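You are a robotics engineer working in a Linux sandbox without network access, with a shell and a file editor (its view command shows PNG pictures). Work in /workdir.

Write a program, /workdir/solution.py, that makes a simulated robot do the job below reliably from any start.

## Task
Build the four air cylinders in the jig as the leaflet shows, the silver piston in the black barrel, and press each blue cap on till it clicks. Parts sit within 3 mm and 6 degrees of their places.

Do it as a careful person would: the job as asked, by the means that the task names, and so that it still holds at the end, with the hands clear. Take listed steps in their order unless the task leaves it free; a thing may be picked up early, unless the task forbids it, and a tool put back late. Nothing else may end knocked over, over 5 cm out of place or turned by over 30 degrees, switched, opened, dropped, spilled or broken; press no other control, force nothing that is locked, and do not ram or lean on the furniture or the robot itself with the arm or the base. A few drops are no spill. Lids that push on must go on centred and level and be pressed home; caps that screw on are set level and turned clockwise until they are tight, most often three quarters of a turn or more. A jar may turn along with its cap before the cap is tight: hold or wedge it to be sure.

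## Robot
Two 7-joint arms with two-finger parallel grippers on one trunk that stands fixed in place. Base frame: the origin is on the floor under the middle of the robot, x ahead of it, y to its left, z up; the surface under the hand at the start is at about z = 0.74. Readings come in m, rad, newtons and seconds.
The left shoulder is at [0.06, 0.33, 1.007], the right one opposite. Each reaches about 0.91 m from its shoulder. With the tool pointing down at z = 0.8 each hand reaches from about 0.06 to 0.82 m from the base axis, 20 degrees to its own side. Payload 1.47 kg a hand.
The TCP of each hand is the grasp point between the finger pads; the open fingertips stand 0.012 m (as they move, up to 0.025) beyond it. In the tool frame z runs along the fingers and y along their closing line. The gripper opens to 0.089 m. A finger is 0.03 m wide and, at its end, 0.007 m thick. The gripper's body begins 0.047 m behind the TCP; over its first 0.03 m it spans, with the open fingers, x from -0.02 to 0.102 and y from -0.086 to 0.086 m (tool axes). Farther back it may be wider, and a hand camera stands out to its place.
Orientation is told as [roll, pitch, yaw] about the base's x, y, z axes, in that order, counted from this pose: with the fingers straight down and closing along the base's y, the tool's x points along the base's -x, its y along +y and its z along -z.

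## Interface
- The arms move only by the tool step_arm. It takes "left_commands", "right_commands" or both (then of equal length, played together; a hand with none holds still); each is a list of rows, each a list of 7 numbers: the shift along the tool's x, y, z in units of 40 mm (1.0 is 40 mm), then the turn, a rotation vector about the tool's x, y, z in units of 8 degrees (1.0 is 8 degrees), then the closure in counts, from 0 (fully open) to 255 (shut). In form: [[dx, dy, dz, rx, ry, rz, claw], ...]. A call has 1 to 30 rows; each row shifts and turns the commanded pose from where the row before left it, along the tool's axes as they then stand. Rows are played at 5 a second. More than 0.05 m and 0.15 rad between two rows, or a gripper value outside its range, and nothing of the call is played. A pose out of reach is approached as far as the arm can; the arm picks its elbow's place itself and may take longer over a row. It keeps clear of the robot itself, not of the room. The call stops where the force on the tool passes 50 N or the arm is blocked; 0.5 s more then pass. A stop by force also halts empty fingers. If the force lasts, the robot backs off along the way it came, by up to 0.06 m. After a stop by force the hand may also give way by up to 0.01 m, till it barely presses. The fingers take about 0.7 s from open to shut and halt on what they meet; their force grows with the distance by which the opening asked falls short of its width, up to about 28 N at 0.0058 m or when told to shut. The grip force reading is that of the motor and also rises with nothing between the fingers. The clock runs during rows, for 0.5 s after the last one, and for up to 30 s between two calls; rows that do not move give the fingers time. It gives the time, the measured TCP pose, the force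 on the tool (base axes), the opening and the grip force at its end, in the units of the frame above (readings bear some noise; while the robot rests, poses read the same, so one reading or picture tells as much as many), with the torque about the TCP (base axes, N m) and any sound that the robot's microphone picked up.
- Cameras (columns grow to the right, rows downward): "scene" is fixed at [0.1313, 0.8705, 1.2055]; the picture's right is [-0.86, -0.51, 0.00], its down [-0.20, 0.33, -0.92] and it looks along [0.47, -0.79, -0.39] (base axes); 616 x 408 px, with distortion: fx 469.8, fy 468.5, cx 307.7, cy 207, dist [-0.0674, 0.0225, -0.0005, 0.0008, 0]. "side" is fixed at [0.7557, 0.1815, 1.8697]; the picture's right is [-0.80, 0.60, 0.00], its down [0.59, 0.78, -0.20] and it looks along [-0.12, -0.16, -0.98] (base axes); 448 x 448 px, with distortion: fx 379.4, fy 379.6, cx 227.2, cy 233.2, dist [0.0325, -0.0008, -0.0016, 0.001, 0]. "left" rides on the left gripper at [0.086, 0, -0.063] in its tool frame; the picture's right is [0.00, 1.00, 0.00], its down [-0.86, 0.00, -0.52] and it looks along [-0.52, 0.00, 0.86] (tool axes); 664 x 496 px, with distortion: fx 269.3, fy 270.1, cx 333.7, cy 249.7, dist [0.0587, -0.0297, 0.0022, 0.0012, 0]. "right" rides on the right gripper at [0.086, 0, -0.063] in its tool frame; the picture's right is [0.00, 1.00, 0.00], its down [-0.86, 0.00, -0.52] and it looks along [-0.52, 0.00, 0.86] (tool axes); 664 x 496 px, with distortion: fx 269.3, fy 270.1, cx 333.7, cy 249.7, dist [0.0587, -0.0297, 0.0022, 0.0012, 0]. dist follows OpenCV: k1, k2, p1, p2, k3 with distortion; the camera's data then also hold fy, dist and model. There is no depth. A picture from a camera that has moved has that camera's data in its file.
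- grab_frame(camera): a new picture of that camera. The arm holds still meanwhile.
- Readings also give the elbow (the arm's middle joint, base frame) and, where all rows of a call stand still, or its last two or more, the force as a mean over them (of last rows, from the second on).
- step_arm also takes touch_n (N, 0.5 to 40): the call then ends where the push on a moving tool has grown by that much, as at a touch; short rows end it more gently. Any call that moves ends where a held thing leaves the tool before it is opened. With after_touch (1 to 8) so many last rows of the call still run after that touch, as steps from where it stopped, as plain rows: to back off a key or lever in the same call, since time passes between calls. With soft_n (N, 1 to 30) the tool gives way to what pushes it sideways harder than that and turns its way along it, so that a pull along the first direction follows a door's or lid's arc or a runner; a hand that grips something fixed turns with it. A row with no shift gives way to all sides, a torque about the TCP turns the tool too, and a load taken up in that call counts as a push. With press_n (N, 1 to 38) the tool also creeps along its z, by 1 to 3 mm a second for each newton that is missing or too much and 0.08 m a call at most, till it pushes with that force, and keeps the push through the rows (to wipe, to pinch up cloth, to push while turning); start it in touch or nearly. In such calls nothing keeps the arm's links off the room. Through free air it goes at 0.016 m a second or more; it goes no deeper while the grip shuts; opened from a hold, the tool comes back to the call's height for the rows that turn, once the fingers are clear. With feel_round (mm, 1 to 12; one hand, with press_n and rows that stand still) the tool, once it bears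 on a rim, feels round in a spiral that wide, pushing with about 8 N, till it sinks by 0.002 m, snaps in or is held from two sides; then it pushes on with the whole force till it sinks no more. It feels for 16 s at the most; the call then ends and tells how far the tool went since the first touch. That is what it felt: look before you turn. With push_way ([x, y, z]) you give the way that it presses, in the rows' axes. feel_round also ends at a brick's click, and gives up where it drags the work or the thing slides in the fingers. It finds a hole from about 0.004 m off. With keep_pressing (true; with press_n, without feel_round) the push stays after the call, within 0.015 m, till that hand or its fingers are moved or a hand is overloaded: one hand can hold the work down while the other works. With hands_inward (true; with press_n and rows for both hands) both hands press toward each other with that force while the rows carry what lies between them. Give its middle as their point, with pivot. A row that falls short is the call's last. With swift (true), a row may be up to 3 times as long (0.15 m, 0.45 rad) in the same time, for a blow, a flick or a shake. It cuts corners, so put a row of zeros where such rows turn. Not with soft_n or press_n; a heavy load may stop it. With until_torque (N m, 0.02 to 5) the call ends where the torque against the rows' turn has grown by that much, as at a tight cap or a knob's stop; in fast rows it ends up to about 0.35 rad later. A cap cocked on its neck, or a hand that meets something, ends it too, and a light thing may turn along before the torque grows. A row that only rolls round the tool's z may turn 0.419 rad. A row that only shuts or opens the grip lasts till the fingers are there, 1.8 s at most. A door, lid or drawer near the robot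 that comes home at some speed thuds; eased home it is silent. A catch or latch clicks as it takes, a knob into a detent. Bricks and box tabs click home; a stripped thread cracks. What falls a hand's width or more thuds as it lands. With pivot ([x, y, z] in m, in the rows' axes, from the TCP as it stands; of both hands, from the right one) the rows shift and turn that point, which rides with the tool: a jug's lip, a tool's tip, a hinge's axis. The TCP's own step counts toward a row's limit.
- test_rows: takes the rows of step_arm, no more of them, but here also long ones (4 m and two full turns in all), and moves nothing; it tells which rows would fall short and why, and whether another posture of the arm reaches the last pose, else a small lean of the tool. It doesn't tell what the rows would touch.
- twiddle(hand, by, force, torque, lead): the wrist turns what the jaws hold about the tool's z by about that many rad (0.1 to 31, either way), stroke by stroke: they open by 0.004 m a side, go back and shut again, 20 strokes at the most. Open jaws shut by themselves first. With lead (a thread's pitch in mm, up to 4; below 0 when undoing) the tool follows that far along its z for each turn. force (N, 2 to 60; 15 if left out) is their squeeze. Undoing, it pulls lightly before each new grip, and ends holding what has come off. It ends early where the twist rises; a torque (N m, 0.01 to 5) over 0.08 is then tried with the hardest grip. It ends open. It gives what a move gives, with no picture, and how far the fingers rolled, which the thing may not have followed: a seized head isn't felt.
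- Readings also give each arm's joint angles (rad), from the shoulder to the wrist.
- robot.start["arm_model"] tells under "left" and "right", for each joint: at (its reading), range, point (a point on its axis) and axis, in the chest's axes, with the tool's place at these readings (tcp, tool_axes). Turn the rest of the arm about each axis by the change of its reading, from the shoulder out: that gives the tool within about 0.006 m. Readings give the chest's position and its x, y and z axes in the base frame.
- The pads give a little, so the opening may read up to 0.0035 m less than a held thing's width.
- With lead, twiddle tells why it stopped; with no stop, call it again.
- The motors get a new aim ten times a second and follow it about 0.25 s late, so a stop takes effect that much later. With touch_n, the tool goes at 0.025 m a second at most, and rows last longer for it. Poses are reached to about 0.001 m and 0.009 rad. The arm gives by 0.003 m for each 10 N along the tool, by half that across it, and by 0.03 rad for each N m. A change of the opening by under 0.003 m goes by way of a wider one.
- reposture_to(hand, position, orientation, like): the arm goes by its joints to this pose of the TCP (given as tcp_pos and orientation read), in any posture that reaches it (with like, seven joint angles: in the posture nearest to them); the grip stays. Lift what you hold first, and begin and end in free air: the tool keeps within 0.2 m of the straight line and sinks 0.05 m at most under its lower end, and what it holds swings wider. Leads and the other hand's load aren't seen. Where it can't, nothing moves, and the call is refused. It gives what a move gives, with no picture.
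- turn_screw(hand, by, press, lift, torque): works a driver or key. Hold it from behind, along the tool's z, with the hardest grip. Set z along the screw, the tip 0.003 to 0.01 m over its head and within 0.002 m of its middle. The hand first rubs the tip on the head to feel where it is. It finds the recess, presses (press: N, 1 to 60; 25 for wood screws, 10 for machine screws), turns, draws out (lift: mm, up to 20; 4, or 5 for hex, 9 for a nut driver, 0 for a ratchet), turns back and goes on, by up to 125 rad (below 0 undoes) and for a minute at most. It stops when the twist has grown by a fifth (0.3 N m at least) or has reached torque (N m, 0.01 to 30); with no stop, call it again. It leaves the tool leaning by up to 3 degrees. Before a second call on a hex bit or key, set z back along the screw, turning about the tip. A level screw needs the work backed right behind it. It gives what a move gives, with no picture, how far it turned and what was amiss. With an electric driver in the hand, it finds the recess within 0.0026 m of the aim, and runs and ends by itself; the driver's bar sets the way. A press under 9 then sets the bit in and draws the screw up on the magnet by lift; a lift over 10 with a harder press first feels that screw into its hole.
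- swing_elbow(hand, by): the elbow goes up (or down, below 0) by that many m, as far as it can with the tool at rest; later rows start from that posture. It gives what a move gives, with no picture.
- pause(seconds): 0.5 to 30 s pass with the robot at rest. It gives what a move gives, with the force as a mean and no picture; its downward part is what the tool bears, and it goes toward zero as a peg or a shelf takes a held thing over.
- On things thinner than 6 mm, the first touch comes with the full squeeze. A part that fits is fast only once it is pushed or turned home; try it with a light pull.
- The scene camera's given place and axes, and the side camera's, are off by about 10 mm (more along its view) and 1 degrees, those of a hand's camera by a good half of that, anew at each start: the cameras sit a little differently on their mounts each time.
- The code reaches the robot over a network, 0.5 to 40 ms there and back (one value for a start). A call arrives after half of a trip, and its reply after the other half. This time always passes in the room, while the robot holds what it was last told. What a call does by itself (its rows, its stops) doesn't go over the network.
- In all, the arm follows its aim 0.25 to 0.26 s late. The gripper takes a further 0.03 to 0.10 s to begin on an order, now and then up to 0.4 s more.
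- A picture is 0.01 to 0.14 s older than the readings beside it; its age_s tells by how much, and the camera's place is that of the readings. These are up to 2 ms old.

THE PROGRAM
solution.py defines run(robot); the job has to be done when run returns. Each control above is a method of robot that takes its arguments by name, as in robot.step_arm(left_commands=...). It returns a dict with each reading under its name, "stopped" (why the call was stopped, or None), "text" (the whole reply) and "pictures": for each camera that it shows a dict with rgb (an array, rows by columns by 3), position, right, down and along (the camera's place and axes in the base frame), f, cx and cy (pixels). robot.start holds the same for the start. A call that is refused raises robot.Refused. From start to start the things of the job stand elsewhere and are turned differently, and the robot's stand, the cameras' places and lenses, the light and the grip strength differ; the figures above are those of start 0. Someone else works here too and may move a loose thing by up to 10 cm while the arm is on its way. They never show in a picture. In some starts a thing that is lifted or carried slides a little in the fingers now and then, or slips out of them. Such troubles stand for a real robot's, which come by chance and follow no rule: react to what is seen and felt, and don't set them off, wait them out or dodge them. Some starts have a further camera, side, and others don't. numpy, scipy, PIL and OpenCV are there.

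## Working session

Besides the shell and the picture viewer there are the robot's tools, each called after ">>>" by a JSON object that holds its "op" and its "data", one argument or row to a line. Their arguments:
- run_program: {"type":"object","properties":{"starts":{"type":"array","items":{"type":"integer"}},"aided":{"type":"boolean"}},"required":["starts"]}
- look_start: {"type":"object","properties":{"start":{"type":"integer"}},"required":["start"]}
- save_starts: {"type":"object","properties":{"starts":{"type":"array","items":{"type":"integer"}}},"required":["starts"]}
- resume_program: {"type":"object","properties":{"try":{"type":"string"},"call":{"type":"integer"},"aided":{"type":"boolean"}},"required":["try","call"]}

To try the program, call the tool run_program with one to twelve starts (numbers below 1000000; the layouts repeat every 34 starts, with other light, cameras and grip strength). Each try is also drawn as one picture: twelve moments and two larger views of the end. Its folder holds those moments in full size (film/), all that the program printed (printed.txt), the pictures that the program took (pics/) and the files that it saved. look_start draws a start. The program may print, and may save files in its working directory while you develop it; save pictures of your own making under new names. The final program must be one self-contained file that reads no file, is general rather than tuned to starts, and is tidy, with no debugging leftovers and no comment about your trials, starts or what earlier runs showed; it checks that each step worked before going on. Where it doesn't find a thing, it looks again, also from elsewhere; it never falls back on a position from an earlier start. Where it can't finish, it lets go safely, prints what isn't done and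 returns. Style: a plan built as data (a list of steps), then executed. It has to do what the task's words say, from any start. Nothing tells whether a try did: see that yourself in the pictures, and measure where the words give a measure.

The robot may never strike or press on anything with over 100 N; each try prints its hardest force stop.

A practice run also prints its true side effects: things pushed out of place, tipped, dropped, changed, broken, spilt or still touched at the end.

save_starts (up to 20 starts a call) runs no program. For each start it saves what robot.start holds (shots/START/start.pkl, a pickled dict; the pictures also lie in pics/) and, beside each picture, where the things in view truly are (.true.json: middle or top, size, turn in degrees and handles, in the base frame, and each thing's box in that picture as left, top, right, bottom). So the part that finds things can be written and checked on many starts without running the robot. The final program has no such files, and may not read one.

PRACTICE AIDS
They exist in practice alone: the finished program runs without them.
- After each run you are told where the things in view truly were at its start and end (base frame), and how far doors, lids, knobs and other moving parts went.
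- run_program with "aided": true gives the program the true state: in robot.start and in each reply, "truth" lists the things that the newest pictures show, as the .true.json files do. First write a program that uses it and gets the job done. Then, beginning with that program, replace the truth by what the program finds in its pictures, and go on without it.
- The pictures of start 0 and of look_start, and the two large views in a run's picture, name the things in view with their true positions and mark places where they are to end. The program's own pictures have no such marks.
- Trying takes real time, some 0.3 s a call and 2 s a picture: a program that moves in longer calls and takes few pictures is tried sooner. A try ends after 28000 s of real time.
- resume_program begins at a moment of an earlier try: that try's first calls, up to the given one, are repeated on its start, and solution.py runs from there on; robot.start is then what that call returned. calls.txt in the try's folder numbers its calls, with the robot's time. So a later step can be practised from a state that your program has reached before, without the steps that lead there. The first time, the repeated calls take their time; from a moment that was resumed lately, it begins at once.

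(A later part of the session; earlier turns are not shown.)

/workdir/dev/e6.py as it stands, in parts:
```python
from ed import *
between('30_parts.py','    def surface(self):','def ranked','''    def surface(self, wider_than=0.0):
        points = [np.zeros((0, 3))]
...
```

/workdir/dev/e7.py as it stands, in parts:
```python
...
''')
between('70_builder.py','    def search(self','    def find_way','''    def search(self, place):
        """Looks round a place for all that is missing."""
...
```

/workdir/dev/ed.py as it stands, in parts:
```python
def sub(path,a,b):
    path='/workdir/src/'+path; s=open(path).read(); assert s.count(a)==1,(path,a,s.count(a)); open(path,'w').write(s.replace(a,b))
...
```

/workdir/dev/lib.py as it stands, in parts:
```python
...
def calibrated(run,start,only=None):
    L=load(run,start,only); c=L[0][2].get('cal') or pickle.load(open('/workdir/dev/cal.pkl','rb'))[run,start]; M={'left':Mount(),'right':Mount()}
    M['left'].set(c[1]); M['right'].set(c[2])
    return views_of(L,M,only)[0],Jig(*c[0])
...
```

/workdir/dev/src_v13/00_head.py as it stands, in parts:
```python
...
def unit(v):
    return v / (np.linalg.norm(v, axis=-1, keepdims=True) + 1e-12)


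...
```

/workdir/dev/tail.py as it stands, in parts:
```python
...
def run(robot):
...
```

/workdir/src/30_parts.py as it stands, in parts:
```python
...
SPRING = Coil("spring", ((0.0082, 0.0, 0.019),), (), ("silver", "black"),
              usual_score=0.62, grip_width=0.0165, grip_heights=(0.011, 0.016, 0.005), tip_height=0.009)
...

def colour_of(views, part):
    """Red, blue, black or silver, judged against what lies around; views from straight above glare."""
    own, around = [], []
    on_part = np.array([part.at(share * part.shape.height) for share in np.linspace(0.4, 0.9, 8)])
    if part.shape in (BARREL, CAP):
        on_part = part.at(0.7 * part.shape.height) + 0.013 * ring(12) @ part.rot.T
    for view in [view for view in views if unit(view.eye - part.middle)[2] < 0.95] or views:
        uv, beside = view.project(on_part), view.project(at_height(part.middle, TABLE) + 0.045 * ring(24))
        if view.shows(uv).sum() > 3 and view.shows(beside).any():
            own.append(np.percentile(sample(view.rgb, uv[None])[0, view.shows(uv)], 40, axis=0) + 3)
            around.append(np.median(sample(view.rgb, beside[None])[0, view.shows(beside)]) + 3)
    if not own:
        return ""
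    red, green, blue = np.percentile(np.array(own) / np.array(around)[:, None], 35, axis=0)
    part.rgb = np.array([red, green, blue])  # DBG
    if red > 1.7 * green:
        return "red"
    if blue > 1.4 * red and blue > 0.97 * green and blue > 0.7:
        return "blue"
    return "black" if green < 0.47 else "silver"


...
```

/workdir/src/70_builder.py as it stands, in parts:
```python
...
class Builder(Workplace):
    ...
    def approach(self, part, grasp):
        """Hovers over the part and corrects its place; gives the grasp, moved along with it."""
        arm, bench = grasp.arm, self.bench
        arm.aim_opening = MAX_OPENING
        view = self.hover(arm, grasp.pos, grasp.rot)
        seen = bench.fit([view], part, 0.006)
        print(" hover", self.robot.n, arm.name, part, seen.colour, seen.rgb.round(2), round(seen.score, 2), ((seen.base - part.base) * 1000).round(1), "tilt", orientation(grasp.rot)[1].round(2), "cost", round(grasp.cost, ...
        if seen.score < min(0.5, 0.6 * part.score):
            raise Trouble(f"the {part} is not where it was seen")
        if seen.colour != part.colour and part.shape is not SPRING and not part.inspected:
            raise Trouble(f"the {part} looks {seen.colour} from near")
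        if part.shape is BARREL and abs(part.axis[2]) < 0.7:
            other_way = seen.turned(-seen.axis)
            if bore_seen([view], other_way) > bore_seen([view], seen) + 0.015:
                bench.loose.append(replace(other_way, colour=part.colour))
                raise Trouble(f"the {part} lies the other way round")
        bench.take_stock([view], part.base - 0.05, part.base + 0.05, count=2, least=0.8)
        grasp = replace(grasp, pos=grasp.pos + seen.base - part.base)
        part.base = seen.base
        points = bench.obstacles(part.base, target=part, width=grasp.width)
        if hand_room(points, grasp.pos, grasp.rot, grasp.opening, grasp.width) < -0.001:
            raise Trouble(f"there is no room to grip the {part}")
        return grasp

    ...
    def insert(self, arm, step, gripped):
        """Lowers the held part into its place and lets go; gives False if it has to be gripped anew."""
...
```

>>> {"op": "run_program", "data": {
  "starts": [0,5,8,10,13,15,19,32]
}}

```text
start 0: the program ran to its end; ended at 660 s after 335 calls; force stops 0; side effects: none; picture: runs/018_start0/film.png
truly, at the start (base frame, m): cylinder barrel middle [0.646, 0.213, 0.757], turned 160.0 degrees; piston rod middle [0.76, -0.399, 0.764], turned 71.0 degrees; return spring middle [0.505, 0.163, 0.75], turned 160.0 degrees; cylinder barrel middle [0.483, -0.346, 0.757], turned 128.0 degrees; piston rod middle [0.792, 0.457, 0.764], turned -39.0 degrees; return spring middle [0.415, -0.195, 0.75], turned 16.0 degrees; cylinder barrel middle [0.41, 0.369, 0.757], turned 37.0 degrees; piston rod middle [0.676, -0.331, 0.768], turned -82.0 degrees; return spring middle [0.657, 0.375, 0.754], turned 155.0 degrees; cylinder barrel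 middle [0.697, -0.412, 0.757], turned 105.0 degrees; piston rod middle [0.647, 0.288, 0.768], turned -46.0 degrees; return spring middle [0.373, -0.055, 0.75], turned -144.0 degrees; end cap middle [0.821, 0.318, 0.746], turned -164.0 degrees; end cap middle [0.681, 0.033, 0.746], turned -142.0 degrees; end cap middle [0.727, 0.185, 0.746], turned -160.0 degrees; end cap middle [0.472, -0.082, 0.746], turned -155.0 degrees
truly, at the end (base frame, m): cylinder barrel middle [0.569, -0.049, 0.769], turned -18.0 degrees; piston rod middle [0.76, -0.399, 0.764], turned 71.0 degrees; return spring middle [0.505, 0.163, 0.75], turned 160.0 degrees; cylinder barrel middle [0.483, -0.346, 0.757], turned 128.0 degrees; piston rod middle [0.792, 0.457, 0.764], turned -39.0 degrees; return spring middle [0.415, -0.195, 0.75], turned 16.0 degrees; cylinder barrel middle [0.41, 0.369, 0.757], turned 37.0 degrees; piston rod middle [0.676, -0.331, 0.768], turned -82.0 degrees; return spring middle [0.657, 0.375, 0.754], turned 155.0 degrees; cylinder barrel middle [0.697, -0.412, 0.757], turned 105.0 degrees; piston rod middle [0.569, -0.049, 0.781], turned -124.0 degrees; return spring middle [0.569, -0.05, 0.773], turned -160.0 degrees; end cap middle [0.821, 0.318, 0.746], turned -164.0 degrees; end cap middle [0.681, 0.033, 0.746], turned -142.0 degrees; end cap middle [0.727, 0.185, 0.746], turned -160.0 degrees; end cap middle [0.472, -0.082, 0.746], turned -155.0 degrees
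All four cylinders are built.

start 5: the program ran to its end; ended at 636 s after 329 calls; force stops 0; side effects: none; picture: runs/018_start5/film.png
truly, at the start (base frame, m): cylinder barrel middle [0.641, 0.27, 0.761], turned 178.0 degrees; piston rod middle [0.459, -0.23, 0.764], turned 126.0 degrees; return spring middle [0.465, -0.134, 0.75], turned -159.0 degrees; cylinder barrel middle [0.587, -0.38, 0.761], turned 179.0 degrees; piston rod middle [0.67, -0.035, 0.764], turned 106.0 degrees; return spring middle [0.683, -0.091, 0.75], turned 147.0 degrees; cylinder barrel middle [0.688, 0.038, 0.757], turned 126.0 degrees; piston rod middle [0.334, -0.348, 0.764], turned -158.0 degrees; return spring middle [0.45, 0.352, 0.75], turned 137.0 degrees; cylinder barrel middle [0.627, -0.316, 0.761], turned 81.0 degrees; piston rod middle [0.548, 0.364, 0.764], turned -8.0 degrees; return spring middle [0.758, -0.554, 0.75], turned 98.0 degrees; end cap middle [0.723, 0.393, 0.746], turned -139.0 degrees; end cap middle [0.661, -0.197, 0.746], turned -58.0 degrees; end cap middle [0.451, 0.081, 0.746], turned 70.0 degrees; end cap middle [0.421, -0.552, 0.746], turned -117.0 degrees
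truly, at the end (base frame, m): cylinder barrel middle [0.568, -0.002, 0.769], turned 116.0 degrees; piston rod middle [0.459, -0.23, 0.764], turned 126.0 degrees; return spring middle [0.569, -0.001, 0.773], turned 47.0 degrees; cylinder barrel middle [0.587, -0.38, 0.761], turned 179.0 degrees; piston rod middle [0.569, -0.002, 0.781], turned 42.0 degrees; return spring middle [0.683, -0.091, 0.75], turned 147.0 degrees; cylinder barrel middle [0.688, 0.038, 0.757], turned 126.0 degrees; piston rod middle [0.334, -0.348, 0.764], turned -158.0 degrees; return spring middle [0.45, 0.352, 0.75], turned 137.0 degrees; cylinder barrel middle [0.627, -0.316, 0.761], turned 81.0 degrees; piston rod middle [0.548, 0.364, 0.764], turned -8.0 degrees; return spring middle [0.758, -0.554, 0.75], turned 98.0 degrees; end cap middle [0.723, 0.393, 0.746], turned -139.0 degrees; end cap middle [0.661, -0.197, 0.746], turned -58.0 degrees; end cap middle [0.451, 0.081, 0.746], turned 70.0 degrees; end cap middle [0.421, -0.552, 0.746], turned -117.0 degrees
All four cylinders are built.

start 8: the program ran to its end; ended at 522 s after 270 calls; force stops 0; side effects: cyl spring is still touched; picture: runs/018_start8/film.png
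truly, at the start (base frame, m): cylinder barrel middle [0.613, 0.098, 0.761], turned 166.0 degrees; piston rod middle [0.707, -0.091, 0.764], turned -104.0 degrees; return spring middle [0.722, -0.025, 0.75], turned -63.0 degrees; cylinder barrel middle [0.444, -0.219, 0.757], turned 152.0 degrees; piston rod middle [0.626, -0.078, 0.764], turned 174.0 degrees; return spring middle [0.543, -0.492, 0.754], turned -63.0 degrees; cylinder barrel middle [0.678, 0.153, 0.761], turned -135.0 degrees; piston rod middle [0.651, -0.503, 0.768], turned 58.0 degrees; return spring middle [0.374, 0.117, 0.75], turned 60.0 degrees; cylinder barrel middle [0.646, -0.319, 0.757], turned -128.0 degrees; piston rod middle [0.665, 0.067, 0.768], turned -89.0 degrees; return spring middle [0.651, -0.247, 0.75], turned -128.0 degrees; end cap middle [0.786, 0.295, 0.746], turned 150.0 degrees; end cap middle [0.732, -0.2, 0.746], turned -166.0 degrees; end cap middle [0.751, 0.028, 0.746], turned 9.0 degrees; end cap middle [0.368, -0.157, 0.746], turned 71.0 degrees
truly, at the end (base frame, m): cylinder barrel middle [0.613, 0.098, 0.761], turned 166.0 degrees; piston rod middle [0.569, -0.116, 0.781], turned 154.0 degrees; return spring middle [0.722, -0.025, 0.75], turned -63.0 degrees; cylinder barrel middle [0.569, -0.117, 0.769], turned -121.0 degrees; piston rod middle [0.626, -0.078, 0.764], turned 174.0 degrees; return spring middle [0.543, -0.492, 0.754], turned -63.0 degrees; cylinder barrel middle [0.678, 0.153, 0.761], turned -135.0 degrees; piston rod middle [0.651, -0.503, 0.768], turned 58.0 degrees; return spring middle [0.374, 0.117, 0.75], turned 60.0 degrees; cylinder barrel middle [0.646, -0.319, 0.757], turned -128.0 degrees; piston rod middle [0.665, 0.067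, 0.768], turned -89.0 degrees; return spring middle [0.651, -0.247, 0.75], turned -128.0 degrees; end cap middle [0.786, 0.295, 0.746], turned 150.0 degrees; end cap middle [0.732, -0.2, 0.746], turned -166.0 degrees; end cap middle [0.751, 0.028, 0.746], turned 9.0 degrees; end cap middle [0.368, -0.157, 0.746], turned 71.0 degrees
AttributeError: 'NoneType' object has no attribute 'pos'

start 10: the program ran to its end; ended at 527 s after 256 calls; force stops 0; side effects: cyl spring is still touched; picture: runs/018_start10/film.png
truly, at the start (base frame, m): cylinder barrel middle [0.688, 0.199, 0.761], turned 30.0 degrees; piston rod middle [0.65, 0.092, 0.764], turned -145.0 degrees; return spring middle [0.721, 0.025, 0.75], turned 109.0 degrees; cylinder barrel middle [0.729, -0.045, 0.757], turned 19.0 degrees; piston rod middle [0.552, 0.286, 0.768], turned -86.0 degrees; return spring middle [0.67, -0.093, 0.75], turned -170.0 degrees; cylinder barrel middle [0.718, 0.111, 0.757], turned -156.0 degrees; piston rod middle [0.468, -0.265, 0.768], turned 158.0 degrees; return spring middle [0.681, 0.473, 0.75], turned 152.0 degrees; cylinder barrel middle [0.601, -0.3, 0.761], turned -141.0 degrees; piston rod middle [0.356, 0.042, 0.764], turned -81.0 degrees; return spring middle [0.675, -0.149, 0.75], turned -66.0 degrees; end cap middle [0.411, 0.299, 0.746], turned 44.0 degrees; end cap middle [0.434, 0.023, 0.746], turned 36.0 degrees; end cap middle [0.615, 0.491, 0.746], turned -150.0 degrees; end cap middle [0.449, -0.078, 0.746], turned 7.0 degrees
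truly, at the end (base frame, m): cylinder barrel middle [0.688, 0.199, 0.761], turned 30.0 degrees; piston rod middle [0.65, 0.092, 0.764], turned -145.0 degrees; return spring middle [0.721, 0.025, 0.75], turned 110.0 degrees; cylinder barrel middle [0.567, 0.033, 0.769], turned -80.0 degrees; piston rod middle [0.552, 0.286, 0.768], turned -86.0 degrees; return spring middle [0.67, -0.093, 0.75], turned -170.0 degrees; cylinder barrel middle [0.718, 0.111, 0.757], turned -156.0 degrees; piston rod middle [0.468, -0.265, 0.768], turned 158.0 degrees; return spring middle [0.681, 0.473, 0.75], turned 152.0 degrees; cylinder barrel middle [0.601, -0.3, 0.761], turned -141.0 degrees; piston rod middle [0.567, 0.033, 0.781], turned -81.0 degrees; return spring middle [0.675, -0.149, 0.75], turned -66.0 degrees; end cap middle [0.411, 0.299, 0.746], turned 44.0 degrees; end cap middle [0.434, 0.023, 0.746], turned 36.0 degrees; end cap middle [0.615, 0.491, 0.746], turned -150.0 degrees; end cap middle [0.449, -0.078, 0.746], turned 7.0 degrees
AttributeError: 'NoneType' object has no attribute 'pos'

start 13: the program ran to its end; ended at 623 s after 319 calls; force stops 0; side effects: none; picture: runs/018_start13/film.png
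truly, at the start (base frame, m): cylinder barrel middle [0.635, 0.322, 0.761], turned -80.0 degrees; piston rod middle [0.546, -0.369, 0.768], turned -28.0 degrees; return spring middle [0.665, 0.075, 0.75], turned 33.0 degrees; cylinder barrel middle [0.36, -0.313, 0.757], turned 88.0 degrees; piston rod middle [0.405, 0.286, 0.764], turned -126.0 degrees; return spring middle [0.471, -0.12, 0.75], turned -135.0 degrees; cylinder barrel middle [0.442, 0.369, 0.757], turned -137.0 degrees; piston rod middle [0.679, -0.024, 0.764], turned 80.0 degrees; return spring middle [0.465, -0.015, 0.75], turned -165.0 degrees; cylinder barrel middle [0.376, -0.081, 0.757], turned -57.0 degrees; piston rod middle [0.839, 0.234, 0.764], turned -69.0 degrees; return spring middle [0.708, -0.066, 0.75], turned -71.0 degrees; end cap middle [0.533, 0.217, 0.75], turned -92.0 degrees; end cap middle [0.662, -0.16, 0.746], turned 155.0 degrees; end cap middle [0.392, 0.064, 0.746], turned -133.0 degrees; end cap middle [0.796, -0.479, 0.746], turned -6.0 degrees
truly, at the end (base frame, m): cylinder barrel middle [0.569, 0.049, 0.769], turned 169.0 degrees; piston rod middle [0.546, -0.369, 0.768], turned -28.0 degrees; return spring middle [0.569, 0.047, 0.773], turned -20.0 degrees; cylinder barrel middle [0.36, -0.313, 0.757], turned 88.0 degrees; piston rod middle [0.405, 0.286, 0.764], turned -126.0 degrees; return spring middle [0.471, -0.12, 0.75], turned -135.0 degrees; cylinder barrel middle [0.442, 0.369, 0.757], turned -137.0 degrees; piston rod middle [0.679, -0.024, 0.764], turned 80.0 degrees; return spring middle [0.465, -0.015, 0.75], turned -165.0 degrees; cylinder barrel middle [0.376, -0.081, 0.757], turned -57.0 degrees; piston rod middle [0.569, 0.048, 0.781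], turned -24.0 degrees; return spring middle [0.708, -0.066, 0.75], turned -71.0 degrees; end cap middle [0.533, 0.217, 0.75], turned -92.0 degrees; end cap middle [0.662, -0.16, 0.746], turned 155.0 degrees; end cap middle [0.392, 0.064, 0.746], turned -133.0 degrees; end cap middle [0.796, -0.479, 0.746], turned -6.0 degrees
All four cylinders are built.

start 15: the program ran to its end; ended at 786 s after 398 calls; force stops 0; side effects: none; picture: runs/018_start15/film.png
truly, at the start (base frame, m): cylinder barrel middle [0.4, 0.113, 0.757], turned 160.0 degrees; piston rod middle [0.773, -0.326, 0.764], turned 133.0 degrees; return spring middle [0.445, 0.016, 0.75], turned -156.0 degrees; cylinder barrel middle [0.557, -0.251, 0.761], turned -27.0 degrees; piston rod middle [0.74, 0.082, 0.764], turned -173.0 degrees; return spring middle [0.715, -0.41, 0.754], turned 138.0 degrees; cylinder barrel middle [0.616, 0.453, 0.757], turned -2.0 degrees; piston rod middle [0.675, -0.255, 0.768], turned 2.0 degrees; return spring middle [0.684, 0.284, 0.754], turned 14.0 degrees; cylinder barrel middle [0.626, -0.272, 0.761], turned -12.0 degrees; piston rod middle [0.67, -0.02, 0.764], turned -81.0 degrees; return spring middle [0.669, 0.034, 0.75], turned -6.0 degrees; end cap middle [0.84, 0.311, 0.746], turned 147.0 degrees; end cap middle [0.688, -0.114, 0.746], turned 29.0 degrees; end cap middle [0.629, 0.275, 0.75], turned 172.0 degrees; end cap middle [0.428, -0.4, 0.746], turned 174.0 degrees
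truly, at the end (base frame, m): cylinder barrel middle [0.568, -0.1, 0.769], turned -62.0 degrees; piston rod middle [0.773, -0.326, 0.764], turned 133.0 degrees; return spring middle [0.568, -0.101, 0.773], turned 90.0 degrees; cylinder barrel middle [0.557, -0.251, 0.761], turned -27.0 degrees; piston rod middle [0.74, 0.082, 0.764], turned -173.0 degrees; return spring middle [0.715, -0.41, 0.754], turned 138.0 degrees; cylinder barrel middle [0.616, 0.453, 0.757], turned -2.0 degrees; piston rod middle [0.675, -0.255, 0.768], turned 2.0 degrees; return spring middle [0.684, 0.284, 0.754], turned 14.0 degrees; cylinder barrel middle [0.626, -0.272, 0.761], turned -12.0 degrees; piston rod middle [0.568, -0.1, 0.781], turned -78.0 degrees; return spring middle [0.669, 0.034, 0.75], turned -6.0 degrees; end cap middle [0.84, 0.311, 0.746], turned 147.0 degrees; end cap middle [0.688, -0.114, 0.746], turned 29.0 degrees; end cap middle [0.629, 0.275, 0.75], turned 172.0 degrees; end cap middle [0.428, -0.4, 0.746], turned 174.0 degrees
All four cylinders are built.

start 19: the program ran to its end; ended at 671 s after 342 calls; force stops 0; side effects: none; picture: runs/018_start19/film.png
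truly, at the start (base frame, m): cylinder barrel middle [0.798, 0.234, 0.757], turned 120.0 degrees; piston rod middle [0.43, -0.412, 0.764], turned 29.0 degrees; return spring middle [0.695, 0.42, 0.75], turned 37.0 degrees; cylinder barrel middle [0.445, -0.156, 0.757], turned -91.0 degrees; piston rod middle [0.613, 0.355, 0.768], turned 106.0 degrees; return spring middle [0.719, -0.139, 0.75], turned -85.0 degrees; cylinder barrel middle [0.734, 0.026, 0.757], turned -97.0 degrees; piston rod middle [0.626, -0.283, 0.768], turned -5.0 degrees; return spring middle [0.562, 0.135, 0.75], turned 121.0 degrees; cylinder barrel middle [0.658, -0.145, 0.757], turned -58.0 degrees; piston rod middle [0.614, 0.296, 0.768], turned 126.0 degrees; return spring middle [0.633, -0.387, 0.754], turned 2.0 degrees; end cap middle [0.694, 0.266, 0.75], turned 100.0 degrees; end cap middle [0.685, -0.551, 0.746], turned 53.0 degrees; end cap middle [0.682, 0.112, 0.746], turned -48.0 degrees; end cap middle [0.701, -0.343, 0.75], turned 44.0 degrees
truly, at the end (base frame, m): cylinder barrel middle [0.569, 0.05, 0.769], turned 101.0 degrees; piston rod middle [0.43, -0.412, 0.764], turned 29.0 degrees; return spring middle [0.569, 0.05, 0.773], turned -29.0 degrees; cylinder barrel middle [0.445, -0.156, 0.757], turned -91.0 degrees; piston rod middle [0.569, 0.05, 0.781], turned 61.0 degrees; return spring middle [0.719, -0.139, 0.75], turned -85.0 degrees; cylinder barrel middle [0.734, 0.026, 0.757], turned -97.0 degrees; piston rod middle [0.626, -0.283, 0.768], turned -5.0 degrees; return spring middle [0.562, 0.135, 0.75], turned 121.0 degrees; cylinder barrel middle [0.658, -0.145, 0.757], turned -58.0 degrees; piston rod middle [0.614, 0.296, 0.768], turned 126.0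 degrees; return spring middle [0.633, -0.387, 0.754], turned 2.0 degrees; end cap middle [0.694, 0.266, 0.75], turned 100.0 degrees; end cap middle [0.685, -0.551, 0.746], turned 53.0 degrees; end cap middle [0.682, 0.112, 0.746], turned -48.0 degrees; end cap middle [0.701, -0.343, 0.75], turned 44.0 degrees
All four cylinders are built.

start 32: the program ran to its end; ended at 575 s after 288 calls; force stops 0; side effects: none; picture: runs/018_start32/film.png
truly, at the start (base frame, m): cylinder barrel middle [0.661, 0.087, 0.757], turned -152.0 degrees; piston rod middle [0.68, 0.007, 0.764], turned 100.0 degrees; return spring middle [0.464, 0.332, 0.75], turned 70.0 degrees; cylinder barrel middle [0.578, -0.257, 0.761], turned -100.0 degrees; piston rod middle [0.459, 0.484, 0.764], turned -145.0 degrees; return spring middle [0.824, -0.341, 0.75], turned -31.0 degrees; cylinder barrel middle [0.459, 0.239, 0.757], turned -33.0 degrees; piston rod middle [0.635, -0.427, 0.764], turned 18.0 degrees; return spring middle [0.671, 0.418, 0.754], turned 101.0 degrees; cylinder barrel middle [0.674, -0.276, 0.761], turned -140.0 degrees; piston rod middle [0.667, 0.36, 0.768], turned -154.0 degrees; return spring middle [0.741, -0.01, 0.75], turned -31.0 degrees; end cap middle [0.845, 0.449, 0.746], turned -76.0 degrees; end cap middle [0.455, -0.09, 0.746], turned 15.0 degrees; end cap middle [0.549, 0.548, 0.746], turned 12.0 degrees; end cap middle [0.362, -0.138, 0.746], turned 55.0 degrees
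truly, at the end (base frame, m): cylinder barrel middle [0.661, 0.087, 0.757], turned -152.0 degrees; piston rod middle [0.68, 0.007, 0.764], turned 100.0 degrees; return spring middle [0.464, 0.332, 0.75], turned 70.0 degrees; cylinder barrel middle [0.578, -0.257, 0.761], turned -100.0 degrees; piston rod middle [0.459, 0.484, 0.764], turned -145.0 degrees; return spring middle [0.824, -0.341, 0.75], turned -31.0 degrees; cylinder barrel middle [0.569, 0.017, 0.769], turned 70.0 degrees; piston rod middle [0.569, 0.017, 0.781], turned -4.0 degrees; return spring middle [0.569, 0.017, 0.773], turned 18.0 degrees; cylinder barrel middle [0.674, -0.276, 0.761], turned -140.0 degrees; piston rod middle [0.667, 0.36, 0.768], turned -154.0 degrees; return spring middle [0.741, -0.01, 0.75], turned -31.0 degrees; end cap middle [0.845, 0.449, 0.746], turned -76.0 degrees; end cap middle [0.455, -0.09, 0.746], turned 15.0 degrees; end cap middle [0.549, 0.548, 0.746], turned 12.0 degrees; end cap middle [0.362, -0.138, 0.746], turned 55.0 degrees
All four cylinders are built.
```

```bash
cd /workdir; python3 dev/sm2.py 18
```

```text
== 018_start0 
  bar4: h INJ-rim L79 h82(t-0.54,c4.2) set(az1.,dz0.4) L104 h dn-0. s1.04 
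  pis4: h <the black piston looks silver from near> L143 h INJ-rim L175 h180(t-0.13,c8.9) set(az0.88,dz-0.8) L200 h dn-0.2 s0.98 
  spr4: h INJ-rim L254 h259(t0.18,c11.0) set(az0.82,dz1.4) L283 h292(t-0.2,c5.9) set(az0.97,dz0.8) L316 h dn-0.7 s1.06 
== 018_start10 
  bar2: h INJ-jig L83 h86(t-0.29,c16.7) <the silver barrel is not where it was seen> L98 h set(az1.,dz2.1) L131 h dn0.2 s0.81 
  pis2: h <the black piston looks silver from near> L170 h INJ-jig L202 h207(t-0.64,c6.9) set(az1.,dz-0.6) L227 h dn-0.1 s0.99 
  spr2: h Traceback (most recent call last): <_carry(self,step)>
== 018_start13 
  bar1: h INJ-part L79 h88(t-0.54,c4.1) set(az1.,dz0.6) L110 h dn-0. s1.03 
  pis1: h <the black piston looks silver from near> L147 h INJ-rim L179 h184(t1.05,c8.2) set(az0.99,dz0.1) L204 h dn-0. s0.87 
  spr1: h INJ-rim L250 h255(t-0.57,c6.1) touched 257 [-0.4  1.8  2.8] <the hand met something over the silver spring> L269 h274(t-0.2,c7.0) set(az0.97,dz0.6) L296 h dn-0. s1.07 
== 018_start15 
  bar4: h <the red barrel looks silver from near> L64 h INJ-jig L100 h105(t-0.31,c7.3) <the red barrel lies the other way round> L117 FACE h122(t-0.0,c8.6) set(az0.,dz-1.) L144 h153(t-0.57,c2.8) set(az1.,dz-1.) L173 h dn-0. s0.97 
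  pis4: h <the black piston looks silver from near> L214 h INJ-rim L244 h249(t-0.05,c8.1) set(az0.81,dz-0.9) L269 h dn-0.3 s0.92 
  spr4: h INJ-part L323 h328(t0.18,c10.0) set(az0.81,dz-0.1) L350 h355(t-0.2,c5.8) set(az0.97,dz0.8) L377 h dn-0.2 s1.07 
== 018_start19 
  bar1: h INJ-jig L79 h82(t-0.41,c4.8) set(az1.,dz-0.2) L106 h dn-0.1 s1.02 
  pis1: h <the black piston looks silver from near> L139 h INJ-part L171 h174(t-0.54,c7.8) touched 176 [0.7 0.5 2.4] <the hand met something over the black piston> L188 h191(t-0.16,c8.9) set(az0.88,dz-0.9) L215 h dn0. s1.15 
  spr1: h INJ-part L269 FACE h274(t-0.0,c10.0) set(az-0.,dz0.4) L296 h299(t-0.2,c6.0) set(az0.97,dz0.8) L323 h dn-0.1 s1.08 
== 018_start32 
  bar3: h INJ-jig L75 h82(t-0.45,c4.5) set(az1.,dz-1.) L106 h dn5.5 dn-0.2 s0.96 
  pis3: h INJ-jig L155 h164(t1.01,c8.0) set(az0.99,dz-1.) L186 h dn0.1 s1.27 
  spr3: h INJ-part L240 h245(t-0.45,c6.3) set(az1.,dz-0.9) L267 h dn-0.2 s0.98 
== 018_start5 
  bar1: h INJ-rim L81 h84(t-0.61,c4.8) set(az1.,dz-1.3) L106 h dn0.3 s0.97 
  pis1: h <the black piston looks silver from near> L141 h INJ-part L171 FACE h174(t0.0,c12.4) set(az0.,dz-1.2) L198 h207(t-0.54,c7.8) set(az0.99,dz-0.2) L231 h dn-0.3 s0.96 
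  spr1: h INJ-rim L279 h284(t0.01,c4.5) set(az1.,dz7.9) L308 h dn-0. s1.07 
== 018_start8 
  bar2: h INJ-jig L83 h92(t-0.27,c7.0) <the silver barrel lies the other way round> L108 h113(t-0.57,c4.1) set(az1.,dz-0.) L133 h dn0.1 s0.78 
  pis2: h <the black piston looks silver from near> L174 h INJ-jig L208 h217(t-0.55,c7.9) set(az0.99,dz-0.4) L237 h dn0.1 s0.97 
  spr2: h Traceback (most recent call last): <_carry(self,step)>
```

```bash
cd /workdir && cat > /tmp/e.py <<'E'
import sys; sys.path.insert(0,'/workdir/dev')
from ed import *
sub('30_parts.py','''def colour_of(views, part):
    """Red, blue, black or silver, judged against what lies around; views from straight above glare."""''','''def glares(view, part):
    """Seen from straight above, a part mirrors the light."""
    return unit(view.eye - part.middle)[2] > 0.95


def colour_of(views, part):
    """Red, blue, black or silver, judged against what lies around."""''')
sub('30_parts.py','if unit(view.eye - part.middle)[2] < 0.95] or views','if not glares(view, part)] or views')
sub('70_builder.py','if seen.colour != part.colour and part.shape is not SPRING and not part.inspected:','if seen.colour != part.colour and not (part.shape is SPRING or part.inspected or glares(view, part)):')
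E
python3 /tmp/e.py; cat > dev/sm3.py <<'E'
import subprocess,sys,re
t=subprocess.run(['python3','/workdir/dev/sm2.py']+sys.argv[1:],capture_output=True,text=True).stdout
for l in t.split('\n'):
    m=re.fullmatch(r'  \w+: (h(\d+\(t[-\d.]+,c[0-6]\.\d\))? set\(az1\.,dz-?[0-2]\.\d?\) )?h dn-?[01]\.\d?(!?) s([\d.]+) ?',l)
    if not (m and float(m[4])>.72 and (m[3]=='!')==('cap' in l)): print(l)
E
cp -r src dev/src_v14; dev/build.sh tail.py
```

```text
1698 solution.py
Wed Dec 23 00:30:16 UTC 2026
```

>>> {"op": "run_program", "data": {
  "starts": [64,66,67,36,55,60,61,65]
}}

```text
start 64: the program ran to its end; ended at 2239 s after 867 calls; force stops 0; side effects: none; picture: runs/019_start64/film.png
truly, at the start (base frame, m): cylinder barrel middle [0.727, -0.125, 0.757], turned 115.0 degrees; piston rod middle [0.602, -0.412, 0.768], turned -69.0 degrees; return spring middle [0.422, 0.213, 0.75], turned 142.0 degrees; cylinder barrel middle [0.336, -0.4, 0.757], turned 159.0 degrees; piston rod middle [0.875, 0.184, 0.764], turned -61.0 degrees; return spring middle [0.765, -0.245, 0.75], turned 101.0 degrees; cylinder barrel middle [0.468, 0.432, 0.757], turned 166.0 degrees; piston rod middle [0.803, -0.336, 0.764], turned -20.0 degrees; return spring middle [0.635, 0.216, 0.754], turned 24.0 degrees; cylinder barrel middle [0.659, -0.191, 0.757], turned -63.0 degrees; piston rod middle [0.603, 0.344, 0.768], turned -55.0 degrees; return spring middle [0.435, -0.472, 0.75], turned 51.0 degrees; end cap middle [0.404, 0.087, 0.746], turned 2.0 degrees; end cap middle [0.657, -0.082, 0.746], turned -145.0 degrees; end cap middle [0.677, 0.074, 0.746], turned 103.0 degrees; end cap middle [0.775, -0.522, 0.746], turned 63.0 degrees
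truly, at the end (base frame, m): cylinder barrel middle [0.569, -0.149, 0.769], turned 129.0 degrees; piston rod middle [0.569, -0.016, 0.781], turned -27.0 degrees; cylinder barrel middle [0.569, -0.017, 0.769], turned -157.0 degrees; piston rod middle [0.569, -0.149, 0.781], turned -118.0 degrees; return spring middle [0.568, -0.149, 0.773], turned 96.0 degrees; cylinder barrel middle [0.569, -0.084, 0.769], turned 122.0 degrees; piston rod middle [0.569, -0.084, 0.781], turned 128.0 degrees; return spring middle [0.567, 0.049, 0.773], turned 22.0 degrees; cylinder barrel middle [0.569, 0.049, 0.769], turned -48.0 degrees; piston rod middle [0.569, 0.049, 0.781], turned -82.0 degrees; end cap middle [0.569, -0.084, 0.79], turned 2.0 degrees; end cap middle [0.569, -0.017, 0.79], turned -102.0 degrees; end cap middle [0.569, 0.049, 0.79], turned 88.0 degrees; end cap middle [0.569, -0.149, 0.79], turned -165.0 degrees; kitting tray middle [0.618, -0.36, 0.746], turned -90.0 degrees; kitting tray middle [0.618, 0.26, 0.746], turned -90.0 degrees
All four cylinders are built.

start 66: the program ran to its end; ended at 643 s after 371 calls; force stops 0; side effects: none; picture: runs/019_start66/film.png
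truly, at the start (base frame, m): cylinder barrel middle [0.661, 0.087, 0.757], turned -152.0 degrees; piston rod middle [0.68, 0.007, 0.764], turned 100.0 degrees; return spring middle [0.464, 0.332, 0.75], turned 70.0 degrees; cylinder barrel middle [0.578, -0.257, 0.761], turned -100.0 degrees; piston rod middle [0.459, 0.484, 0.764], turned -145.0 degrees; return spring middle [0.824, -0.341, 0.75], turned -31.0 degrees; cylinder barrel middle [0.459, 0.239, 0.757], turned -33.0 degrees; piston rod middle [0.635, -0.427, 0.764], turned 18.0 degrees; return spring middle [0.671, 0.418, 0.754], turned 101.0 degrees; cylinder barrel middle [0.674, -0.276, 0.761], turned -140.0 degrees; piston rod middle [0.667, 0.36, 0.768], turned -154.0 degrees; return spring middle [0.741, -0.01, 0.75], turned -31.0 degrees; end cap middle [0.845, 0.449, 0.746], turned -76.0 degrees; end cap middle [0.455, -0.09, 0.746], turned 15.0 degrees; end cap middle [0.549, 0.548, 0.746], turned 12.0 degrees; end cap middle [0.362, -0.138, 0.746], turned 55.0 degrees
truly, at the end (base frame, m): cylinder barrel middle [0.569, 0.148, 0.769], turned -168.0 degrees; piston rod middle [0.569, 0.083, 0.781], turned 100.0 degrees; return spring middle [0.568, 0.148, 0.773], turned 9.0 degrees; cylinder barrel middle [0.569, 0.083, 0.769], turned -70.0 degrees; piston rod middle [0.569, -0.049, 0.781], turned 155.0 degrees; return spring middle [0.57, -0.049, 0.773], turned 63.0 degrees; cylinder barrel middle [0.569, 0.017, 0.769], turned -99.0 degrees; piston rod middle [0.569, 0.018, 0.781], turned 62.0 degrees; return spring middle [0.568, 0.082, 0.773], turned 47.0 degrees; cylinder barrel middle [0.569, -0.049, 0.769], turned -111.0 degrees; piston rod middle [0.569, 0.149, 0.781], turned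 175.0 degrees; end cap middle [0.569, -0.049, 0.79], turned 149.0 degrees; end cap middle [0.569, 0.148, 0.79], turned 30.0 degrees; end cap middle [0.569, 0.017, 0.79], turned -47.0 degrees; end cap middle [0.569, 0.083, 0.79], turned 54.0 degrees; kitting tray middle [0.618, 0.36, 0.746], turned -90.0 degrees
All four cylinders are built.

start 67: the program ran to its end; ended at 659 s after 391 calls; force stops 0; side effects: none; picture: runs/019_start67/film.png
truly, at the start (base frame, m): cylinder barrel middle [0.363, 0.25, 0.757], turned -29.0 degrees; piston rod middle [0.686, 0.151, 0.764], turned -143.0 degrees; return spring middle [0.448, -0.051, 0.75], turned 175.0 degrees; cylinder barrel middle [0.673, -0.09, 0.757], turned -50.0 degrees; piston rod middle [0.442, 0.12, 0.764], turned -41.0 degrees; return spring middle [0.703, -0.434, 0.75], turned 104.0 degrees; cylinder barrel middle [0.528, 0.354, 0.761], turned -117.0 degrees; piston rod middle [0.334, -0.197, 0.764], turned 26.0 degrees; return spring middle [0.861, 0.41, 0.75], turned -21.0 degrees; cylinder barrel middle [0.561, -0.35, 0.761], turned 156.0 degrees; piston rod middle [0.623, 0.41, 0.768], turned -111.0 degrees; return spring middle [0.665, -0.227, 0.754], turned -33.0 degrees; end cap middle [0.665, 0.054, 0.746], turned 128.0 degrees; end cap middle [0.424, -0.302, 0.746], turned 10.0 degrees; end cap middle [0.523, 0.518, 0.746], turned -176.0 degrees; end cap middle [0.882, -0.215, 0.746], turned 137.0 degrees
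truly, at the end (base frame, m): cylinder barrel middle [0.568, 0.149, 0.769], turned -45.0 degrees; piston rod middle [0.568, 0.148, 0.781], turned -158.0 degrees; return spring middle [0.569, 0.147, 0.773], turned 171.0 degrees; cylinder barrel middle [0.569, 0.083, 0.769], turned -35.0 degrees; piston rod middle [0.569, 0.083, 0.781], turned -56.0 degrees; cylinder barrel middle [0.567, 0.017, 0.769], turned 153.0 degrees; piston rod middle [0.567, 0.016, 0.781], turned 26.0 degrees; return spring middle [0.569, -0.048, 0.773], turned -170.0 degrees; cylinder barrel middle [0.569, -0.049, 0.769], turned 157.0 degrees; piston rod middle [0.569, -0.048, 0.781], turned -155.0 degrees; return spring middle [0.569, 0.082, 0.773], turned -8.0 degrees; end cap middle [0.568, 0.149, 0.79], turned 112.0 degrees; end cap middle [0.569, 0.083, 0.79], turned 41.0 degrees; end cap middle [0.567, 0.017, 0.79], turned 154.0 degrees; end cap middle [0.569, -0.049, 0.79], turned -165.0 degrees; kitting tray middle [0.618, 0.36, 0.746], turned -90.0 degrees
All four cylinders are built.

start 36: the program ran to its end; ended at 843 s after 457 calls; force stops 0; side effects: none; picture: runs/019_start36/film.png
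truly, at the start (base frame, m): cylinder barrel middle [0.396, 0.181, 0.757], turned -69.0 degrees; piston rod middle [0.668, -0.238, 0.764], turned -139.0 degrees; return spring middle [0.645, -0.125, 0.75], turned 83.0 degrees; cylinder barrel middle [0.664, -0.58, 0.757], turned -87.0 degrees; piston rod middle [0.557, 0.25, 0.768], turned -99.0 degrees; return spring middle [0.458, -0.451, 0.75], turned 33.0 degrees; cylinder barrel middle [0.711, -0.005, 0.757], turned 96.0 degrees; piston rod middle [0.744, -0.211, 0.764], turned 66.0 degrees; return spring middle [0.85, 0.248, 0.75], turned -34.0 degrees; cylinder barrel middle [0.631, -0.413, 0.761], turned 141.0 degrees; piston rod middle [0.604, 0.144, 0.768], turned -55.0 degrees; return spring middle [0.764, -0.461, 0.75], turned -91.0 degrees; end cap middle [0.432, 0.069, 0.746], turned 13.0 degrees; end cap middle [0.414, -0.224, 0.746], turned 149.0 degrees; end cap middle [0.634, 0.393, 0.746], turned -13.0 degrees; end cap middle [0.546, -0.368, 0.75], turned 1.0 degrees
truly, at the end (base frame, m): cylinder barrel middle [0.569, -0.002, 0.769], turned -82.0 degrees; piston rod middle [0.569, -0.067, 0.781], turned -105.0 degrees; cylinder barrel middle [0.569, -0.067, 0.769], turned -28.0 degrees; piston rod middle [0.569, -0.198, 0.781], turned -158.0 degrees; return spring middle [0.569, -0.066, 0.773], turned 85.0 degrees; cylinder barrel middle [0.568, -0.133, 0.769], turned 156.0 degrees; piston rod middle [0.569, -0.134, 0.781], turned 81.0 degrees; return spring middle [0.569, -0.134, 0.773], turned 160.0 degrees; cylinder barrel middle [0.569, -0.199, 0.769], turned -175.0 degrees; piston rod middle [0.569, -0.002, 0.781], turned -67.0 degrees; return spring middle [0.57, -0.199, 0.773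], turned -1.0 degrees; end cap middle [0.569, -0.002, 0.79], turned -2.0 degrees; end cap middle [0.569, -0.067, 0.79], turned 164.0 degrees; end cap middle [0.569, -0.199, 0.79], turned -87.0 degrees; end cap middle [0.568, -0.133, 0.79], turned 91.0 degrees; kitting tray middle [0.632, -0.402, 0.746], turned -85.0 degrees
All four cylinders are built.

start 55: the program ran to its end; ended at 862 s after 465 calls; force stops 0; side effects: none; picture: runs/019_start55/film.png
truly, at the start (base frame, m): cylinder barrel middle [0.7, 0.176, 0.757], turned -66.0 degrees; piston rod middle [0.762, -0.115, 0.764], turned 130.0 degrees; return spring middle [0.369, 0.46, 0.75], turned -114.0 degrees; cylinder barrel middle [0.768, -0.289, 0.757], turned 69.0 degrees; piston rod middle [0.382, 0.384, 0.764], turned 38.0 degrees; return spring middle [0.719, 0.12, 0.75], turned 127.0 degrees; cylinder barrel middle [0.465, 0.201, 0.757], turned -12.0 degrees; piston rod middle [0.397, -0.025, 0.764], turned 6.0 degrees; return spring middle [0.431, 0.45, 0.75], turned -51.0 degrees; cylinder barrel middle [0.836, -0.106, 0.757], turned -29.0 degrees; piston rod middle [0.73, 0.251, 0.764], turned 99.0 degrees; return spring middle [0.646, -0.215, 0.754], turned 107.0 degrees; end cap middle [0.585, 0.313, 0.749], turned 5.0 degrees; end cap middle [0.684, 0.049, 0.746], turned 8.0 degrees; end cap middle [0.843, 0.456, 0.746], turned 67.0 degrees; end cap middle [0.527, -0.191, 0.75], turned -148.0 degrees
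truly, at the end (base frame, m): cylinder barrel middle [0.569, 0.249, 0.769], turned -81.0 degrees; piston rod middle [0.567, 0.051, 0.781], turned -172.0 degrees; return spring middle [0.568, 0.116, 0.773], turned -168.0 degrees; cylinder barrel middle [0.569, 0.183, 0.769], turned 163.0 degrees; piston rod middle [0.569, 0.182, 0.781], turned -7.0 degrees; cylinder barrel middle [0.568, 0.116, 0.769], turned -28.0 degrees; piston rod middle [0.568, 0.116, 0.781], turned 21.0 degrees; return spring middle [0.569, 0.25, 0.773], turned -82.0 degrees; cylinder barrel middle [0.567, 0.051, 0.769], turned 13.0 degrees; piston rod middle [0.569, 0.25, 0.781], turned 70.0 degrees; return spring middle [0.565, 0.051, 0.773], turned 135.0 degrees; end cap middle [0.567, 0.051, 0.79], turned -18.0 degrees; end cap middle [0.569, 0.249, 0.79], turned -7.0 degrees; end cap middle [0.568, 0.116, 0.79], turned -38.0 degrees; end cap middle [0.569, 0.183, 0.79], turned -43.0 degrees; kitting tray middle [0.618, 0.46, 0.746], turned -90.0 degrees
All four cylinders are built.

start 60: the program ran to its end; ended at 819 s after 455 calls; force stops 0; side effects: none; picture: runs/019_start60/film.png
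truly, at the start (base frame, m): cylinder barrel middle [0.568, 0.199, 0.761], turned 163.0 degrees; piston rod middle [0.74, -0.471, 0.768], turned 178.0 degrees; return spring middle [0.687, 0.055, 0.75], turned -54.0 degrees; cylinder barrel middle [0.736, -0.086, 0.757], turned 167.0 degrees; piston rod middle [0.43, 0.076, 0.764], turned 160.0 degrees; return spring middle [0.739, -0.32, 0.754], turned -91.0 degrees; cylinder barrel middle [0.733, -0.01, 0.757], turned -24.0 degrees; piston rod middle [0.391, -0.36, 0.764], turned 67.0 degrees; return spring middle [0.624, 0.317, 0.754], turned 140.0 degrees; cylinder barrel middle [0.426, -0.13, 0.757], turned 51.0 degrees; piston rod middle [0.642, 0.255, 0.768], turned 59.0 degrees; return spring middle [0.693, -0.475, 0.754], turned 44.0 degrees; end cap middle [0.636, 0.095, 0.746], turned -84.0 degrees; end cap middle [0.546, -0.219, 0.749], turned -67.0 degrees; end cap middle [0.561, 0.282, 0.75], turned -28.0 degrees; end cap middle [0.639, -0.386, 0.75], turned 67.0 degrees
truly, at the end (base frame, m): cylinder barrel middle [0.569, 0.049, 0.769], turned 148.0 degrees; piston rod middle [0.569, -0.149, 0.781], turned -137.0 degrees; return spring middle [0.569, 0.05, 0.773], turned -66.0 degrees; cylinder barrel middle [0.568, -0.018, 0.769], turned -148.0 degrees; piston rod middle [0.569, 0.049, 0.781], turned 145.0 degrees; return spring middle [0.57, -0.149, 0.773], turned -1.0 degrees; cylinder barrel middle [0.569, -0.083, 0.769], turned 22.0 degrees; piston rod middle [0.569, -0.083, 0.781], turned 112.0 degrees; return spring middle [0.569, -0.019, 0.773], turned 113.0 degrees; cylinder barrel middle [0.569, -0.149, 0.769], turned 66.0 degrees; piston rod middle [0.569, -0.018, 0.781], turned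 30.0 degrees; return spring middle [0.569, -0.085, 0.773], turned 80.0 degrees; end cap middle [0.568, -0.018, 0.79], turned -173.0 degrees; end cap middle [0.569, -0.149, 0.79], turned -171.0 degrees; end cap middle [0.569, 0.049, 0.79], turned -58.0 degrees; end cap middle [0.569, -0.083, 0.79], turned 111.0 degrees
All four cylinders are built.

start 61: the program ran to its end; ended at 535 s after 337 calls; force stops 0; side effects: none; picture: runs/019_start61/film.png
truly, at the start (base frame, m): cylinder barrel middle [0.415, 0.316, 0.757], turned 56.0 degrees; piston rod middle [0.689, -0.139, 0.764], turned -8.0 degrees; return spring middle [0.466, 0.137, 0.75], turned 33.0 degrees; cylinder barrel middle [0.63, -0.281, 0.761], turned 142.0 degrees; piston rod middle [0.66, 0.155, 0.764], turned 124.0 degrees; return spring middle [0.481, -0.48, 0.75], turned -129.0 degrees; cylinder barrel middle [0.762, 0.372, 0.757], turned -113.0 degrees; piston rod middle [0.45, -0.072, 0.764], turned -32.0 degrees; return spring middle [0.571, 0.169, 0.752], turned -88.0 degrees; cylinder barrel middle [0.695, -0.039, 0.757], turned -101.0 degrees; piston rod middle [0.455, 0.086, 0.764], turned 60.0 degrees; return spring middle [0.474, -0.26, 0.75], turned -124.0 degrees; end cap middle [0.706, 0.053, 0.746], turned 70.0 degrees; end cap middle [0.383, -0.33, 0.746], turned -61.0 degrees; end cap middle [0.577, 0.242, 0.75], turned -70.0 degrees; end cap middle [0.359, -0.249, 0.746], turned 38.0 degrees
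truly, at the end (base frame, m): cylinder barrel middle [0.568, 0.098, 0.769], turned 25.0 degrees; piston rod middle [0.569, -0.098, 0.781], turned 6.0 degrees; return spring middle [0.567, 0.098, 0.773], turned 15.0 degrees; cylinder barrel middle [0.568, 0.032, 0.769], turned 172.0 degrees; piston rod middle [0.569, 0.098, 0.781], turned 109.0 degrees; return spring middle [0.57, -0.033, 0.773], turned -83.0 degrees; cylinder barrel middle [0.569, -0.033, 0.769], turned 157.0 degrees; piston rod middle [0.569, -0.033, 0.781], turned -31.0 degrees; return spring middle [0.57, -0.098, 0.773], turned -99.0 degrees; cylinder barrel middle [0.569, -0.099, 0.769], turned -86.0 degrees; piston rod middle [0.568, 0.032, 0.781], turned 62.0 degrees; return spring middle [0.568, 0.03, 0.773], turned -31.0 degrees; end cap middle [0.569, -0.099, 0.79], turned 115.0 degrees; end cap middle [0.569, -0.033, 0.79], turned -31.0 degrees; end cap middle [0.568, 0.098, 0.79], turned -100.0 degrees; end cap middle [0.568, 0.032, 0.79], turned 53.0 degrees
All four cylinders are built.

start 65: the program ran to its end; ended at 1254 s after 674 calls; force stops 0; side effects: none; picture: runs/019_start65/film.png
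truly, at the start (base frame, m): cylinder barrel middle [0.731, 0.478, 0.757], turned 131.0 degrees; piston rod middle [0.635, -0.337, 0.768], turned 60.0 degrees; return spring middle [0.742, -0.058, 0.75], turned 52.0 degrees; cylinder barrel middle [0.486, -0.274, 0.757], turned 72.0 degrees; piston rod middle [0.776, 0.004, 0.764], turned 135.0 degrees; return spring middle [0.77, -0.386, 0.754], turned 17.0 degrees; cylinder barrel middle [0.599, 0.171, 0.76], turned 168.0 degrees; piston rod middle [0.431, -0.107, 0.764], turned -128.0 degrees; return spring middle [0.818, 0.369, 0.75], turned -50.0 degrees; cylinder barrel middle [0.742, -0.161, 0.757], turned -24.0 degrees; piston rod middle [0.4, 0.098, 0.764], turned -7.0 degrees; return spring middle [0.698, -0.309, 0.754], turned -49.0 degrees; end cap middle [0.678, 0.234, 0.75], turned 99.0 degrees; end cap middle [0.626, -0.484, 0.746], turned -155.0 degrees; end cap middle [0.576, 0.373, 0.75], turned -168.0 degrees; end cap middle [0.859, -0.431, 0.746], turned -117.0 degrees
truly, at the end (base frame, m): cylinder barrel middle [0.619, 0.099, 0.769], turned 86.0 degrees; piston rod middle [0.619, 0.034, 0.781], turned 89.0 degrees; return spring middle [0.619, 0.034, 0.773], turned 92.0 degrees; cylinder barrel middle [0.619, 0.034, 0.769], turned 102.0 degrees; piston rod middle [0.618, -0.098, 0.781], turned -148.0 degrees; return spring middle [0.618, -0.098, 0.773], turned 90.0 degrees; cylinder barrel middle [0.619, -0.033, 0.769], turned 168.0 degrees; piston rod middle [0.619, -0.033, 0.781], turned -11.0 degrees; return spring middle [0.619, -0.033, 0.773], turned -128.0 degrees; cylinder barrel middle [0.618, -0.098, 0.769], turned -24.0 degrees; piston rod middle [0.619, 0.099, 0.781],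 turned -8.0 degrees; return spring middle [0.62, 0.099, 0.773], turned 29.0 degrees; end cap middle [0.619, 0.099, 0.79], turned 84.0 degrees; end cap middle [0.619, 0.034, 0.79], turned -110.0 degrees; end cap middle [0.619, -0.033, 0.79], turned 103.0 degrees; end cap middle [0.618, -0.098, 0.79], turned -26.0 degrees
All four cylinders are built.
```

```bash
cd /workdir; python3 dev/sm3.py 19
```

```text
== 019_start36 
  bar1: h dn6. dn-0. s1.0 
  spr3: h263(t0.88,c3.9) set(az1.,dz0.7) h <stopped in row 7 (left hand): the held thing > L295 h300(t-0.2,c5.8) set(az0.97,dz1.2) L324 h dn-0.1 s1.05 
== 019_start55 
  bar4: h123(t0.62,c3.3) set(az1.,dz4.2) h dn-0.4 s0.99 
  pis4: h <the black piston is not where it was seen> L216 h set(az1.,dz-0.1) h dn0.2 s0.97 
  cap2: h set(az1.,dz-0.4) h dn1.5 s0.88 press 372 8 [ 0.2 -0.3  1.4] [-0.2  0.6 -0.4] snap 
  cap4: L417 h422(t0.07,c4.5) set(az1.,dz0.2) L444 h dn0.! s0.98
== 019_start60 
  bar3: h set(az1.,dz-0.1) h <the fingers missed the black barrel> L136 h dn0.1 s0.92 
  spr4: h320(t0.0,c5.8) dn-0.5 s1.07 
  cap4: L405 h408(t0.34,c3.8) set(az1.,dz-1.3) L432 h dn0.5! s0.93
== 019_start61 
== 019_start64 
  bar3: h set(az1.,dz2.9) L113 h dn-0.1 s0.96 
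  spr1: h256(t-0.15,c5.9) <the fingers missed the silver spring> L270 L282 L294 L306 h dn-0.8 s1.07 
  spr4: h365(t-0.06,c6.7) set(az1.,dz-0.4) L389 L401 h404(t-0.2,c6.0) <the fingers missed the silver spring> L420 L432 L444 L456 L470 L482 L498 L510 L526 L542 L554 L570 L582 L598 L612 L626 L640 L654 L666 L680 L694 L706 L718 L730 h735(t-0.2,c5.8) set(az0.97,dz0.4) L757 h dn-1.4 s1.09 
== 019_start65 
  bar3: L99 h set(az1.,dz-0.5) L126 h dn0.1 s0.96 
  pis3: h <stopped in row 17 (right hand): the held thin> s0.15 s0.05 L226 h231(t-0.01,c7.5) set(az0.81,dz0.9) L253 h258(t-0.06,c7.7) set(az0.88,dz-1.5) L280 forgot-spring h287(t-0.01,c7.2) set(az0.81,dz0.3) L309 h312(t1.06,c9.2) set(az1.,dz2.1) L336 forgot-spring h dn-0.3 s1.31 
  pis4: h361(t0.5,c2.6) <stopped in row 9 (left hand): the held thing > L380 h389(t0.5,c2.8) set(az1.,dz-0.) h dn-0.1 s1.18 
  spr2: h <stopped in row 17 (right hand): the held thin> L474 h dn-1. s1.09 
  spr4: h532(t0.75,c5.3) set(az1.,dz17.1) <the silver spring slipped out> L554 h dn0.1 s1.07 
  cap3: L622 h dn-0.5! s0.9 
== 019_start66 
== 019_start67 
  pis2: h <the black piston is not where it was seen> L160 h dn-0.1 s0.92 
```

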